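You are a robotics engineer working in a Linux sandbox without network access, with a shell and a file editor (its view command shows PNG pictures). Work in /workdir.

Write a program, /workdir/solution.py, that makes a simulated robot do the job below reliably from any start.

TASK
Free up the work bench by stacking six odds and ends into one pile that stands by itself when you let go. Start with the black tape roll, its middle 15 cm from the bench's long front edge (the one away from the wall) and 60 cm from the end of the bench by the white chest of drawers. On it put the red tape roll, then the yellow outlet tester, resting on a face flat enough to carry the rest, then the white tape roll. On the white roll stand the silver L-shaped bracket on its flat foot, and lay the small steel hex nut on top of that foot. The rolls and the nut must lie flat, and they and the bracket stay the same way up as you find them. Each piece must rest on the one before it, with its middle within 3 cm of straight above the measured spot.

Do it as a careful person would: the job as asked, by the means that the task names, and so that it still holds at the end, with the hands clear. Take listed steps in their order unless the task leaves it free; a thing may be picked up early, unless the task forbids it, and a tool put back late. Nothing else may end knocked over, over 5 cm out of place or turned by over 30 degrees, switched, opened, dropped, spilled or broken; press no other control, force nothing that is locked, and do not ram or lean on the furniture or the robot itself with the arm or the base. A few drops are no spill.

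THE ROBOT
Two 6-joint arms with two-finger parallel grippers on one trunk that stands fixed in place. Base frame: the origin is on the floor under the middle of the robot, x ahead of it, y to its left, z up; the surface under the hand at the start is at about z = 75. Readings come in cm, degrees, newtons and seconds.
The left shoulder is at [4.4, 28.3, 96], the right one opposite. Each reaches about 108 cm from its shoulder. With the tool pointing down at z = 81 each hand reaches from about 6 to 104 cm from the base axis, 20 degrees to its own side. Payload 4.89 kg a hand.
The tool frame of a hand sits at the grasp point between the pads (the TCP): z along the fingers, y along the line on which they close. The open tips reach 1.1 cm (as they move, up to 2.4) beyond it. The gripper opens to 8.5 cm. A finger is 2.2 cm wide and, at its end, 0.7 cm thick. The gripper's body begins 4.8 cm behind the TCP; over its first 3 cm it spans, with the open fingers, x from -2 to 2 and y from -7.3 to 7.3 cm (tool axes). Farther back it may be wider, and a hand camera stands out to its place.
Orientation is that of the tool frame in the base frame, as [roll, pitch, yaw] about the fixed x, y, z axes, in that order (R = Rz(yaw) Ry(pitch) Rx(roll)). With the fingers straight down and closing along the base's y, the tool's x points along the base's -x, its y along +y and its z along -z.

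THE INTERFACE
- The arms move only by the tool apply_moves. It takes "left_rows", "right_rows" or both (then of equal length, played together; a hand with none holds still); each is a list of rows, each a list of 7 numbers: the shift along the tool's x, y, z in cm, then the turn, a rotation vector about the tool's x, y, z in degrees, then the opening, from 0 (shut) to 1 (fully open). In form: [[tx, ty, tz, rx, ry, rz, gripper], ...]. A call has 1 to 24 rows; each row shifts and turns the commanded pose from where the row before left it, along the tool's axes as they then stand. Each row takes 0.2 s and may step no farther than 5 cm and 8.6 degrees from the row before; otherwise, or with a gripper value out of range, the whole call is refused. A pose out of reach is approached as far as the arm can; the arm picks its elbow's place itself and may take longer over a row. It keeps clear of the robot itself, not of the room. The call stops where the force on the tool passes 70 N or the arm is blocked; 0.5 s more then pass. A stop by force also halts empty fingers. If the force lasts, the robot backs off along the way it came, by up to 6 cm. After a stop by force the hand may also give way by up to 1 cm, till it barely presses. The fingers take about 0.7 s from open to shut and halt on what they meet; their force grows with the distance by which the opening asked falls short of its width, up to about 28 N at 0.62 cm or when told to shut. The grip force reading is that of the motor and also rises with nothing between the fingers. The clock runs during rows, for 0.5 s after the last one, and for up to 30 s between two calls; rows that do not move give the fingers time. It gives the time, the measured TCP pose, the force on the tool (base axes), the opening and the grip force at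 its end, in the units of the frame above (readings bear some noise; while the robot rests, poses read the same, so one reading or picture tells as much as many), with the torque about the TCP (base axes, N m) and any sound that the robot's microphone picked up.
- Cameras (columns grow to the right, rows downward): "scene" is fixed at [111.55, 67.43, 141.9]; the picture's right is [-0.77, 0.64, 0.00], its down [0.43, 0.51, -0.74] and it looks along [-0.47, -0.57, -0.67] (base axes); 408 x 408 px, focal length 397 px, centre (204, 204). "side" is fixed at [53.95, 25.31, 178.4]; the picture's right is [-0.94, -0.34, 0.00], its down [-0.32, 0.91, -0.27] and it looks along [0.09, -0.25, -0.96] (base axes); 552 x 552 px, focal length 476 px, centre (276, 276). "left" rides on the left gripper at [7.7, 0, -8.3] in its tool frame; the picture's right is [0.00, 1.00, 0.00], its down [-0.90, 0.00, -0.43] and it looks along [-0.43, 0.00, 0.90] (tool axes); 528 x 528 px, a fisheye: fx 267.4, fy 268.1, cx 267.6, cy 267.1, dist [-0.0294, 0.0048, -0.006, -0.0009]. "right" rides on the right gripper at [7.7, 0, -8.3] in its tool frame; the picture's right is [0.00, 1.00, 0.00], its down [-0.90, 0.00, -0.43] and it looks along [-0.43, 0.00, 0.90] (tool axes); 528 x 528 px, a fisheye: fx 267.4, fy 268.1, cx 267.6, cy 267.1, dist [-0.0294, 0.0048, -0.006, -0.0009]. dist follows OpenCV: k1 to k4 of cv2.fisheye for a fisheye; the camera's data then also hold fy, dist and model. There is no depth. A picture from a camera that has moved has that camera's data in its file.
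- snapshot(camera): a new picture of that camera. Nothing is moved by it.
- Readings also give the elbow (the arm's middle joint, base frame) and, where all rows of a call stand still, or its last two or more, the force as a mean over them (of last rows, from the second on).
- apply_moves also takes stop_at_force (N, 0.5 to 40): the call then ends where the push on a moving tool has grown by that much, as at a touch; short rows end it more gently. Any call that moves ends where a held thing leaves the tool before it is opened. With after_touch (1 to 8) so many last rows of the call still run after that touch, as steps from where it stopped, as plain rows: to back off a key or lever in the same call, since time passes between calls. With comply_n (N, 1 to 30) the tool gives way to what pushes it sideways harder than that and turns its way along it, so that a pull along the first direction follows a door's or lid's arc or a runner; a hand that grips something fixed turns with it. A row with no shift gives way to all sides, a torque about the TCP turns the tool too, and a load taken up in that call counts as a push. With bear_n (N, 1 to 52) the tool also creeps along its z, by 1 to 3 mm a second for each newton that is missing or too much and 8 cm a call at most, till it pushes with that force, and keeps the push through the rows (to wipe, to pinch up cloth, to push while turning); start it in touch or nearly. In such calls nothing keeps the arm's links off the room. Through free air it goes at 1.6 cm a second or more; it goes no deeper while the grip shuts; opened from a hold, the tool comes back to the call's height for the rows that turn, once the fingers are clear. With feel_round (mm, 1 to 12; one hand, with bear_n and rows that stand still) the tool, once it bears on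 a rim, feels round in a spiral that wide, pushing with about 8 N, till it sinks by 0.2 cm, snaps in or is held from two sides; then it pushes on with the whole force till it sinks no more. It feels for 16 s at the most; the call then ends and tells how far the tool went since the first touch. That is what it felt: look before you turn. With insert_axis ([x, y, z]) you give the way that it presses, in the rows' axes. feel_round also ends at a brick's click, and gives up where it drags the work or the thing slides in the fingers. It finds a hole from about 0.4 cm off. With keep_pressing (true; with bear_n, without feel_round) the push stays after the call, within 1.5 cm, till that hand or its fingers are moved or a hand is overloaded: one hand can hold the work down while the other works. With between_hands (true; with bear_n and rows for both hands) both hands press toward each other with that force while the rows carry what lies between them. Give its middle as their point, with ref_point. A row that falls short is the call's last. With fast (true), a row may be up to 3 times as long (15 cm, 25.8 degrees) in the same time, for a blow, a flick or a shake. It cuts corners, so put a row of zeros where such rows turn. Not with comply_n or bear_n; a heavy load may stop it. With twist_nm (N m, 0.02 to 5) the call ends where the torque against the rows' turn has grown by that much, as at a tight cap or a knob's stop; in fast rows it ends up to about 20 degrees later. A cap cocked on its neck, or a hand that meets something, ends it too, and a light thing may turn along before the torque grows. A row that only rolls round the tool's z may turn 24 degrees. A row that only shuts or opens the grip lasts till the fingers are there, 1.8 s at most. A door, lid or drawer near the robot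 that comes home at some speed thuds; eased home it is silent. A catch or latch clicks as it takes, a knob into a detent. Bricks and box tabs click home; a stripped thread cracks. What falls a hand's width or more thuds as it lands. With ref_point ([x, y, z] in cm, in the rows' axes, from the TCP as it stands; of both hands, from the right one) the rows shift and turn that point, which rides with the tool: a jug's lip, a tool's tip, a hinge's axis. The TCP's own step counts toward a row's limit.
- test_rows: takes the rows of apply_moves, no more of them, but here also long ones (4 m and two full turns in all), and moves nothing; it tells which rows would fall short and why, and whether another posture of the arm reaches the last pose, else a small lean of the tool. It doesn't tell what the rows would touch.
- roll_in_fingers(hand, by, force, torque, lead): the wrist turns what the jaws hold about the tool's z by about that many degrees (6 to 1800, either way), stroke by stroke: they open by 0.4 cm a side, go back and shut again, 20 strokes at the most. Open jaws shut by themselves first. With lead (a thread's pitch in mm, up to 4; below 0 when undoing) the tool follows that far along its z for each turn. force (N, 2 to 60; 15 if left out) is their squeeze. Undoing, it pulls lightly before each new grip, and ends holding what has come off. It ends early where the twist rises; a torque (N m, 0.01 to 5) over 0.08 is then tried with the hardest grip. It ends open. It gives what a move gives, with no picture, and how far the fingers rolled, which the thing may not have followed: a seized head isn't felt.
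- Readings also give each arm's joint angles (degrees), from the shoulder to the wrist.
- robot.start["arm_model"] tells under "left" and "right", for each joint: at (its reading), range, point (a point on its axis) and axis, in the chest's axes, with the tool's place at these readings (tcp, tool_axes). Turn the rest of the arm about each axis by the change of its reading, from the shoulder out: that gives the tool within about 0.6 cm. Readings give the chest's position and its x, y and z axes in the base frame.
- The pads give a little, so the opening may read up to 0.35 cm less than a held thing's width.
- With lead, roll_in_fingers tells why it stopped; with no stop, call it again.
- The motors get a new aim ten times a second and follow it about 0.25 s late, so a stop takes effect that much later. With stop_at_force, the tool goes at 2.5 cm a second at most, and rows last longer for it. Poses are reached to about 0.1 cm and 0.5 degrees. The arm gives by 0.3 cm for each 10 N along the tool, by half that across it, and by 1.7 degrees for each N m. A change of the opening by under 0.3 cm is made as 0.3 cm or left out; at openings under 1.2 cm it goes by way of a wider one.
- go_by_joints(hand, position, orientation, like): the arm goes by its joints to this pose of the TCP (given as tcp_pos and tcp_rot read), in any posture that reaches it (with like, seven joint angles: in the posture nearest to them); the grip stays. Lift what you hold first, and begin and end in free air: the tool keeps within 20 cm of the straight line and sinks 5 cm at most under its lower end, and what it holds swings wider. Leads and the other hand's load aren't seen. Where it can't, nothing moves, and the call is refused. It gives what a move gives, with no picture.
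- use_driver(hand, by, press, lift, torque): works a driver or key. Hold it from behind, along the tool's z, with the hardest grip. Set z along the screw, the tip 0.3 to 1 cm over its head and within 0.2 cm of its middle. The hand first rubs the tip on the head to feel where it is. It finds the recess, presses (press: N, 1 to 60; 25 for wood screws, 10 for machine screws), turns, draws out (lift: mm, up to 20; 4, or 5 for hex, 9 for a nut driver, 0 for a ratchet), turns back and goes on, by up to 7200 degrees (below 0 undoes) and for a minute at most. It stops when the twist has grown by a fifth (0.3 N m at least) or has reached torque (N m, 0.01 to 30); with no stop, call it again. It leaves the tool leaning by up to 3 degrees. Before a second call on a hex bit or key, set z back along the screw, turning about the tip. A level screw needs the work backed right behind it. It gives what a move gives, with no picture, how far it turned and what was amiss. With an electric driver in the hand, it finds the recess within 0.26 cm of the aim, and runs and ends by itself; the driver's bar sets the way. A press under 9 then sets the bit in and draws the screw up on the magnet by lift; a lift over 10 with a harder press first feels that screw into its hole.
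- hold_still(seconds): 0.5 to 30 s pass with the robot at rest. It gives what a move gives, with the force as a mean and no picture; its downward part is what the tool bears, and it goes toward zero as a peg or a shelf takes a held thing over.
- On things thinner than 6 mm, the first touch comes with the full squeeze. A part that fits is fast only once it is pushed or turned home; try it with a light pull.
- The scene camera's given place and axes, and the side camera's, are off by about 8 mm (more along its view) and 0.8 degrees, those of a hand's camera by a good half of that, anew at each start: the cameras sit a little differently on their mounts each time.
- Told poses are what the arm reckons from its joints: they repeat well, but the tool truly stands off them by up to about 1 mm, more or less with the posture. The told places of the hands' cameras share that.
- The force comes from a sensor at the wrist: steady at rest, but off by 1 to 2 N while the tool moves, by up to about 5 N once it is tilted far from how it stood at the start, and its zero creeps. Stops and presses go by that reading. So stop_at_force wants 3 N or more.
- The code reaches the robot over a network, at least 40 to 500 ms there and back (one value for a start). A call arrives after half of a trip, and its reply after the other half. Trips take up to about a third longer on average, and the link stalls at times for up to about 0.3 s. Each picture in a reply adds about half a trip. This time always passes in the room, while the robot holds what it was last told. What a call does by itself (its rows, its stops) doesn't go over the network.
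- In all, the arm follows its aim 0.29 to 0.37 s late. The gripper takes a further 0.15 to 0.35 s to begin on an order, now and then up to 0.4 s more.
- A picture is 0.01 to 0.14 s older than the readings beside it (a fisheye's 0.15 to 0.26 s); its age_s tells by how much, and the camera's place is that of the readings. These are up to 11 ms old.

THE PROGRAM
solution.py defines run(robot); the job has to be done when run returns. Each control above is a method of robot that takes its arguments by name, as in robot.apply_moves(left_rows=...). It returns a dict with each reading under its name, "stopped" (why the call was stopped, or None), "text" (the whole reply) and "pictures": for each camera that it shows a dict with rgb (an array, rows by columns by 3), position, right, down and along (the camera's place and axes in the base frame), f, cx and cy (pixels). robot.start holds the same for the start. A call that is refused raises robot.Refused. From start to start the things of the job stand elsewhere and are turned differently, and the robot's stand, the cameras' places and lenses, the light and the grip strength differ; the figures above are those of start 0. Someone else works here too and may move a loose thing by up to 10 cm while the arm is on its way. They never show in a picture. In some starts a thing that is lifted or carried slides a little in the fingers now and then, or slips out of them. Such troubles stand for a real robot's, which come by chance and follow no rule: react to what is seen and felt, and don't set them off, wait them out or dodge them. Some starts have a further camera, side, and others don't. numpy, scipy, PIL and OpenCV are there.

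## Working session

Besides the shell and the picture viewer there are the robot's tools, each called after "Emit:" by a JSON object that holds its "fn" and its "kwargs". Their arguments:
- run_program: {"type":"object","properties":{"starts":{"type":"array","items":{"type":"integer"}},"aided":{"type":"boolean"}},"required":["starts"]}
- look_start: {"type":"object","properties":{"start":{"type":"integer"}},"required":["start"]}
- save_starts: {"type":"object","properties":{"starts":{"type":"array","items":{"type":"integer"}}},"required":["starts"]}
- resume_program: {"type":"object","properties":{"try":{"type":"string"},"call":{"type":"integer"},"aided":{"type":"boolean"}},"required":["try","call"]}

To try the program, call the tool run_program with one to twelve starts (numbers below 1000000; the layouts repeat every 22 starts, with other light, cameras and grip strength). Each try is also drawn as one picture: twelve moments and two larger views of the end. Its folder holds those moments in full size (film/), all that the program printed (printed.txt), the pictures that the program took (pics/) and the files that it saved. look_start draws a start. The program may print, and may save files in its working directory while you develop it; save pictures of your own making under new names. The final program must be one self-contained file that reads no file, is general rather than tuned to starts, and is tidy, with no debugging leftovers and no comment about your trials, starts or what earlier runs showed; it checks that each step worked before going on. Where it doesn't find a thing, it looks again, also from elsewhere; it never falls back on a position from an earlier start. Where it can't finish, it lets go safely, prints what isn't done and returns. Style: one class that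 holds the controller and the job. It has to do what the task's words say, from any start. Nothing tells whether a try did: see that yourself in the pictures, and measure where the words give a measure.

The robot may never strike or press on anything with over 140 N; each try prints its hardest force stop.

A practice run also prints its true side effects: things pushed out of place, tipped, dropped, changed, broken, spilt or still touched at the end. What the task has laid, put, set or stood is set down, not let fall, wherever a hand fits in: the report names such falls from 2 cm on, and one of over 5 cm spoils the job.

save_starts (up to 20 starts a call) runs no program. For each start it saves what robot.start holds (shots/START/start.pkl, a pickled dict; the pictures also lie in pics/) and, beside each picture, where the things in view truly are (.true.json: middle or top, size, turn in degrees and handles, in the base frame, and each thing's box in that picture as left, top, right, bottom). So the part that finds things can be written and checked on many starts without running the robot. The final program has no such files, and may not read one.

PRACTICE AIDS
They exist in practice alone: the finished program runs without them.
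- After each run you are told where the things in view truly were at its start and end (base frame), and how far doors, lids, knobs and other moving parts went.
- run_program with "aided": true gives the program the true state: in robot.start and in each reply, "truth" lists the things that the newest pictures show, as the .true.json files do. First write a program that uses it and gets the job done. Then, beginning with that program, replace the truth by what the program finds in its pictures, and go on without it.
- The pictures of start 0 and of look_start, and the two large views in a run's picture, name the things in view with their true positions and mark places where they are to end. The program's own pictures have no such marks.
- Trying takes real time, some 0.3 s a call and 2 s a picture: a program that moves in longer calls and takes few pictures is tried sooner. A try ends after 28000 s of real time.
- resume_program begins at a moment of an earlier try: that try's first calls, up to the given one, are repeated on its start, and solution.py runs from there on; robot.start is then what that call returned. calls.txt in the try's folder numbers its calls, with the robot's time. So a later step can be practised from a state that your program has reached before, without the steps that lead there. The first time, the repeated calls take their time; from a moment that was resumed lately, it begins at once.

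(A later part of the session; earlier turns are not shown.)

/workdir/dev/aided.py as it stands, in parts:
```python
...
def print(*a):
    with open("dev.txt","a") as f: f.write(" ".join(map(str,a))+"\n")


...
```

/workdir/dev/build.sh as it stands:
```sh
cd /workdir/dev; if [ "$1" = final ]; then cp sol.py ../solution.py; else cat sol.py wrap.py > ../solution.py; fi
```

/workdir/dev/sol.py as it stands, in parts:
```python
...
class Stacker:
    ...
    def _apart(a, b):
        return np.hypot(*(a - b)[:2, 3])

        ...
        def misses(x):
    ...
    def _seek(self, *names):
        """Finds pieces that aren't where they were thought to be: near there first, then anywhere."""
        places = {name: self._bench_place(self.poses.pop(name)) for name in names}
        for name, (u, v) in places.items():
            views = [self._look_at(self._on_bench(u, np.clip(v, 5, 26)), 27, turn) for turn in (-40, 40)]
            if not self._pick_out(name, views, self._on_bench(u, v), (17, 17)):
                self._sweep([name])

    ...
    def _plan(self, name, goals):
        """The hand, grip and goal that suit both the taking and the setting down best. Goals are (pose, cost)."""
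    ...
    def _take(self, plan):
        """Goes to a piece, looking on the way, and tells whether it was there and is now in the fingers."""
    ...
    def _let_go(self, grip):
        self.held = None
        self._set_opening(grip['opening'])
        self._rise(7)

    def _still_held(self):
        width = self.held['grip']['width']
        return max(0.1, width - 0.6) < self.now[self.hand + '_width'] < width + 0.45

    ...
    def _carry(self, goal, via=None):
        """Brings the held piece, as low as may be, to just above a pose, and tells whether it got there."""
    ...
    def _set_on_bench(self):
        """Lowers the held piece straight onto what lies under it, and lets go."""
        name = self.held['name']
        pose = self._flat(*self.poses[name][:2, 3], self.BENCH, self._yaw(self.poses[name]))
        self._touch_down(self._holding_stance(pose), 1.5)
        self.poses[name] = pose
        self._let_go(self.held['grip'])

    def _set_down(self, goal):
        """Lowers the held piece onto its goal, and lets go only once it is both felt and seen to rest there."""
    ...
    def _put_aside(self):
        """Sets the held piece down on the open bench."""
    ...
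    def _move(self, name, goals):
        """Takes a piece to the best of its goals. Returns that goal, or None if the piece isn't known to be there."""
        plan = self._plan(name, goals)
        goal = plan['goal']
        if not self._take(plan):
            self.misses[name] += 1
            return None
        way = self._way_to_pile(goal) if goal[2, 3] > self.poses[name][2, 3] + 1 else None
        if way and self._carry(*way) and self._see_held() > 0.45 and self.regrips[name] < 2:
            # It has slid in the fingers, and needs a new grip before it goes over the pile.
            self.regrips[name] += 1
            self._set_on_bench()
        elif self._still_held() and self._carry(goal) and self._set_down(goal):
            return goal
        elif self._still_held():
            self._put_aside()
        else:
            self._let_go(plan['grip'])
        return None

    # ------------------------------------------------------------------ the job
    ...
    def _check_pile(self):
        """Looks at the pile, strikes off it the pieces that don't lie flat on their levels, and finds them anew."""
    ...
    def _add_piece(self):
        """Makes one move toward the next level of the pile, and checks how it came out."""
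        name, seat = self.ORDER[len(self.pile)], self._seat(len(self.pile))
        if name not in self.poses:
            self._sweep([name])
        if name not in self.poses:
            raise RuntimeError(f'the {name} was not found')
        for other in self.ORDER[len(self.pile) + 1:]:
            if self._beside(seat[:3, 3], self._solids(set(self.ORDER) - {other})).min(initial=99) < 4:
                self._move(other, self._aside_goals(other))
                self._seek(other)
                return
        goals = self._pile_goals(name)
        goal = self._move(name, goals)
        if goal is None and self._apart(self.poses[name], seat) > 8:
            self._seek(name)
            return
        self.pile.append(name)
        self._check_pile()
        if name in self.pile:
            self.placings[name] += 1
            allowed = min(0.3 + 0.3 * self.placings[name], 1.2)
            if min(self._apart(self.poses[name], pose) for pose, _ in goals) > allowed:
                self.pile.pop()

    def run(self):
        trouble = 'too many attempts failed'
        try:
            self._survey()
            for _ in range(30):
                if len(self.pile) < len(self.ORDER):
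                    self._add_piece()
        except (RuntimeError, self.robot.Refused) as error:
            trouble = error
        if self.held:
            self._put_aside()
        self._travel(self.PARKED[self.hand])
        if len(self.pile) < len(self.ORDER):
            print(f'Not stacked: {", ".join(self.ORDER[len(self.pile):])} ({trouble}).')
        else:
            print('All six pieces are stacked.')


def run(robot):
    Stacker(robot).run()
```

```bash
cd /workdir/dev && cat > stats.py <<'E'
import re,glob,sys,collections,numpy as np
Z={'black roll':75,'red roll':76.9,'tester':78.8,'white roll':81.5,'bracket':83.4,'nut':83.6}
P=collections.defaultdict(list);C=collections.defaultdict(list);H=collections.defaultdict(list);T=collections.defaultdict(list)
for f in [f for n in sys.argv[1:] for f in glob.glob(f'../runs/{n}_*/dev.txt')]:
    cur=None
    for l in open(f):
        m=re.search(r'plan (.*?) ->',l)
        if m: cur=m[1]
        m=re.search(r'see_on_pile (.*?) \((.*?)\) -> (\S+).* q=(\S+) <\S+ \S+ (\S+) y\S+ l(\S+)>',l)
        if m: P[m[1],m[3]!='None'].append((float(m[4]),float(m[5])-Z[m[1]],float(m[6]),len(m[2])))
        m=re.search(r'confirm (.*?) \(V.*-> (\w+) q=(\S+)',l)
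        if m: C[m[1],m[2]].append(float(m[3]))
        m=re.search(r'see_held (.*?)-> (\S+) q=(\S+)',l)
        if m: H[cur].append((float(m[2]),float(m[3])))
for k,v in sorted(P.items()): v=np.array(v); print('pile',k,len(v),'q',np.sort(v[:,0])[[0,min(1,len(v)-1),len(v)//2,-1]],'dz',v[:,1].min().round(2),v[:,1].max().round(2),'lean',np.sort(v[:,2])[-3:])
for k,v in sorted(C.items()): v=np.sort(v); print('conf',k,len(v),v[:4],np.median(v),v[-1])
for k,v in sorted(H.items()): v=np.array(v); print('held',k,len(v),'q',np.sort(v[:,1])[:4],'chg',np.sort(v[:,0])[-9:])
E
python3 stats.py 007 008
```

```text
pile ('black roll', False) 4 q [0.05 0.06 0.08 0.08] dz -0.21 0.11 lean [ 3.5  5.4 16.8]
pile ('black roll', True) 24 q [0.68 0.7  0.73 0.76] dz -0.06 0.07 lean [1.3 1.5 1.8]
pile ('bracket', True) 25 q [0.39 0.4  0.5  0.54] dz -0.19 0.15 lean [2.  2.  2.3]
pile ('nut', False) 2 q [0.1  0.11 0.11 0.11] dz 0.0 0.0 lean [0. 0.]
pile ('nut', True) 24 q [0.26 0.27 0.36 0.44] dz 0.0 0.0 lean [0. 0. 0.]
pile ('red roll', True) 24 q [0.78 0.78 0.8  0.81] dz -0.08 0.18 lean [2.1 2.2 2.6]
pile ('tester', True) 25 q [0.67 0.67 0.7  0.71] dz -0.19 0.07 lean [3.5 3.5 4. ]
pile ('white roll', False) 2 q [0.25 0.29 0.29 0.29] dz -1.24 -0.59 lean [17.2 30.2]
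pile ('white roll', True) 24 q [0.67 0.67 0.69 0.71] dz -0.07 0.08 lean [2.4 2.7 2.9]
conf ('black roll', 'False') 3 [0.07 0.08 0.08] 0.08 0.08
conf ('black roll', 'True') 53 [0.66 0.66 0.67 0.67] 0.73 0.77
conf ('bracket', 'True') 58 [0.48 0.49 0.5  0.5 ] 0.6 0.71
conf ('nut', 'False') 1 [0.35] 0.35 0.35
conf ('nut', 'True') 76 [0.36 0.43 0.46 0.48] 0.65 0.7
conf ('red roll', 'False') 4 [0.07 0.09 0.1  0.11] 0.095 0.11
conf ('red roll', 'True') 60 [0.75 0.76 0.76 0.76] 0.79 0.82
conf ('tester', 'False') 1 [0.09] 0.09 0.09
conf ('tester', 'True') 53 [0.67 0.68 0.68 0.68] 0.71 0.77
conf ('white roll', 'False') 1 [0.12] 0.12 0.12
conf ('white roll', 'True') 55 [0.64 0.64 0.67 0.67] 0.71 0.76
held black roll 73 q [0.61 0.63 0.64 0.66] chg [0.1  0.1  0.1  0.1  0.14 0.15 0.15 0.15 0.22]
held bracket 106 q [0.39 0.39 0.41 0.42] chg [0.42 0.48 0.7  0.77 0.78 0.8  2.69 2.74 2.92]
held nut 98 q [0.48 0.48 0.48 0.48] chg [0. 0. 0. 0. 0. 0. 0. 0. 0.]
held red roll 102 q [0.65 0.67 0.67 0.67] chg [0.11 0.12 0.13 0.14 0.15 0.16 0.21 0.82 1.05]
held tester 98 q [0.42 0.47 0.49 0.51] chg [0.13 0.14 0.14 0.14 0.16 0.21 0.22 0.28 0.29]
held white roll 100 q [0.53 0.54 0.54 0.54] chg [0.12 0.13 0.13 0.13 0.14 0.16 0.16 0.31 0.42]
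```

```bash
cd /workdir/dev && grep -B3 -A6 -E "see_held -> 2\.[0-9]" ../runs/00[78]_*/dev.txt | sed 's/..\/runs\///; s/dev.txt//' | cut -c1-190; cat ../runs/008_start115/calls.txt | sed -n '60,75p' | cut -c1-200
```

```text
007_start105/-231   see_held (1.50,0.15,0,0,0,0) -> 0.14 q=0.60 <94.07 21.87 75.00 y-84 l0.0> 
007_start105/-231  take {bracket left w0.2 y90 t0} -> True [93.72, 24.8, 80.24, 6.0, 0.2] w=0.24 g=28.1 F=[1.0, 0.0, 0.7] 
007_start105/-236  carry <82.63 12.72 75.00 y-179 l0.0> [94.07, 21.87, 75.0] -> True [85.58, 12.79, 82.88, -89.5, 0.4] w=0.24 g=28.3 F=[0.2, 0.3, -0.5] 
007_start105/:236  see_held -> 2.92 q=0.61 <82.64 12.96 74.73 y-179 l0.2> 
007_start105/-240   touch_down [85.59, 12.76, 83.15, -89.5, 0.2] 1.50 -> True [85.56, 12.78, 82.91, -89.4, 0.0] w=0.24 g=28.5 F=[0.1, 0.2, 0.3] 
007_start105/-244  set_on_bench -> None  
007_start105/-244 move bracket -> None  
007_start105/-250  pick_out bracket (V,V) <82.64 12.96 75.00 y45 l0.0> (17,17) -> True  
007_start105/-250 seek bracket -> None {'bracket': '<82.62 13.12 75.00 y-179 l0.0>'} 
007_start105/-250  plan bracket -> {bracket left w0.2 y90 t0}  
--
007_start107/-266   see_held (1.50,0.15,0,0,0,0) -> 0.08 q=0.59 <104.07 32.38 75.00 y-121 l0.0> 
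007_start107/-266  take {bracket left w0.2 y90 t30} -> True [105.09, 35.11, 80.47, -30.55, 30.0] w=0.24 g=25.8 F=[-0.8, 0.7, 1.4] 
007_start107/-271  carry <76.88 10.47 75.00 y170 l0.0> [104.07, 32.38, 75.0] -> True [79.69, 10.56, 83.04, -100.2, 30.0] w=0.24 g=25.4 F=[0.7, -0.5, 0.8] 
007_start107/:271  see_held -> 2.74 q=0.54 <76.65 10.48 74.84 y170 l1.0> 
007_start107/-276   touch_down [79.65, 10.42, 83.22, -100.2, 29.0] 1.50 -> True [79.72, 10.4, 83.07, -100.25, 29.1] w=0.24 g=25.2 F=[-0.2, -0.6, 2.0] 
007_start107/-280  set_on_bench -> None  
007_start107/-280 move bracket -> None  
007_start107/-287  pick_out bracket (V,V) <76.65 10.48 75.00 y45 l0.0> (17,17) -> True  
007_start107/-287 seek bracket -> None {'bracket': '<76.78 10.59 75.00 y170 l0.0>'} 
007_start107/-287  plan bracket -> {bracket left w0.2 y90 t0}  
--
008_start129/-310   see_held (1.50,0.15,0,0,0,0) -> 0.11 q=0.61 <103.99 32.30 75.00 y-121 l0.0> 
008_start129/-310  take {bracket left w0.2 y90 t30} -> True [105.16, 35.14, 80.44, -31.6, 29.9] w=0.25 g=38.5 F=[1.3, 0.2, -0.6] 
008_start129/-315  carry <80.84 14.43 75.00 y-180 l0.0> [103.99, 32.3, 75.0] -> True [83.82, 15.0, 82.95, -90.15, 30.0] w=0.25 g=38.9 F=[0.2, 1.0, 0.5] 
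008_start129/:315  see_held -> 2.69 q=0.55 <80.87 14.23 74.82 y-180 l0.4> 
008_start129/-320   touch_down [83.88, 14.99, 83.11, -90.15, 29.9] 1.50 -> True [83.93, 14.96, 82.98, -90.15, 30.0] w=0.25 g=39.6 F=[0.2, 0.7, 1.3] 
008_start129/-324  set_on_bench -> None  
008_start129/-324 move bracket -> None  
008_start129/-331  pick_out bracket (V,V) <80.87 14.23 75.00 y45 l0.0> (17,17) -> True  
008_start129/-331 seek bracket -> None {'bracket': '<80.95 14.37 75.00 y180 l0.0>'} 
008_start129/-331  plan bracket -> {bracket left w0.2 y90 t0}  
60 116.0 s snapshot
61 117.7 s apply_moves
62 119.3 s apply_moves
63 121.4 s apply_moves
64 124.0 s apply_moves
65 124.1 s snapshot
66 127.5 s apply_moves
67 127.6 s snapshot
68 129.9 s apply_moves
69 130.0 s snapshot
70 131.5 s apply_moves
71 131.6 s snapshot
72 135.3 s apply_moves
73 137.2 s apply_moves
74 137.3 s snapshot
75 139.9 s apply_moves
```

```bash
cd /workdir/dev && cp sol.py sol_v2.py && python3 - <<'E'
s=open('sol.py').read()
def rep(a,b,n=1):
    global s
    assert s.count(a)==n,(a,s.count(a)); s=s.replace(a,b)
rep('''        """Takes a piece to the best of its goals. Returns that goal, or None if the piece isn't known to be there."""
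        plan = self._plan(name, goals)
        goal = plan['goal']
        if not self._take(plan):
            self.misses[name] += 1
            return None
''','''        """Takes a piece to the best of its goals, and tells whether it was set down there."""
        plan = self._plan(name, goals)
        goal = plan['goal']
        if not self._take(plan):
            print(f'The {name} could not be taken where it was last seen.')
            self.misses[name] += 1
            return False
''')
rep('''            # It has slid in the fingers, and needs a new grip before it goes over the pile.
            self.regrips[name] += 1
            self._set_on_bench()
        elif self._still_held() and self._carry(goal) and self._set_down(goal):
            return goal
        elif self._still_held():
            self._put_aside()
        else:
            self._let_go(plan['grip'])
        return None
''','''            print(f'The {name} has slid in the fingers and gets a new grip before it goes over the pile.')
            self.regrips[name] += 1
            self._set_on_bench()
        elif self._still_held() and self._carry(goal) and self._set_down(goal):
            return True
        elif self._still_held():
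            print(f'The {name} did not come to rest in its place and is put aside.')
            self._put_aside()
        else:
            print(f'The {name} has slipped out of the fingers.')
            self._let_go(plan['grip'])
        return False
''')
rep('''        goal = self._move(name, goals)
        if goal is None and self._apart(self.poses[name], seat) > 8:
            self._seek(name)
            return
        self.pile.append(name)
        self._check_pile()
''','''        if self._move(name, goals) or self._apart(self.poses[name], seat) < 8:
            self.pile.append(name)
        else:
            self._seek(name)
        self._check_pile()
''')
rep('''            if min(self._apart(self.poses[name], pose) for pose, _ in goals) > allowed:
                self.pile.pop()
''','''            if min(self._apart(self.poses[name], pose) for pose, _ in goals) > allowed:
                print(f'The {name} lies off the middle of the pile and is set down again.')
                self.pile.pop()
''')
rep('''    def run(self):
        trouble''','''    def run(self):
        """Does the job as far as it can be done, clears the hands and says how it went."""
        trouble''')
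open('sol.py','w').write(s)
E
awk 'length>120{print FILENAME": "FNR": "length}' sol.py; python3 -m pyflakes sol.py 2>&1 | head -3; python3 -c "import sol" && sh build.sh
```

```text
python3.13: No module named pyflakes
```

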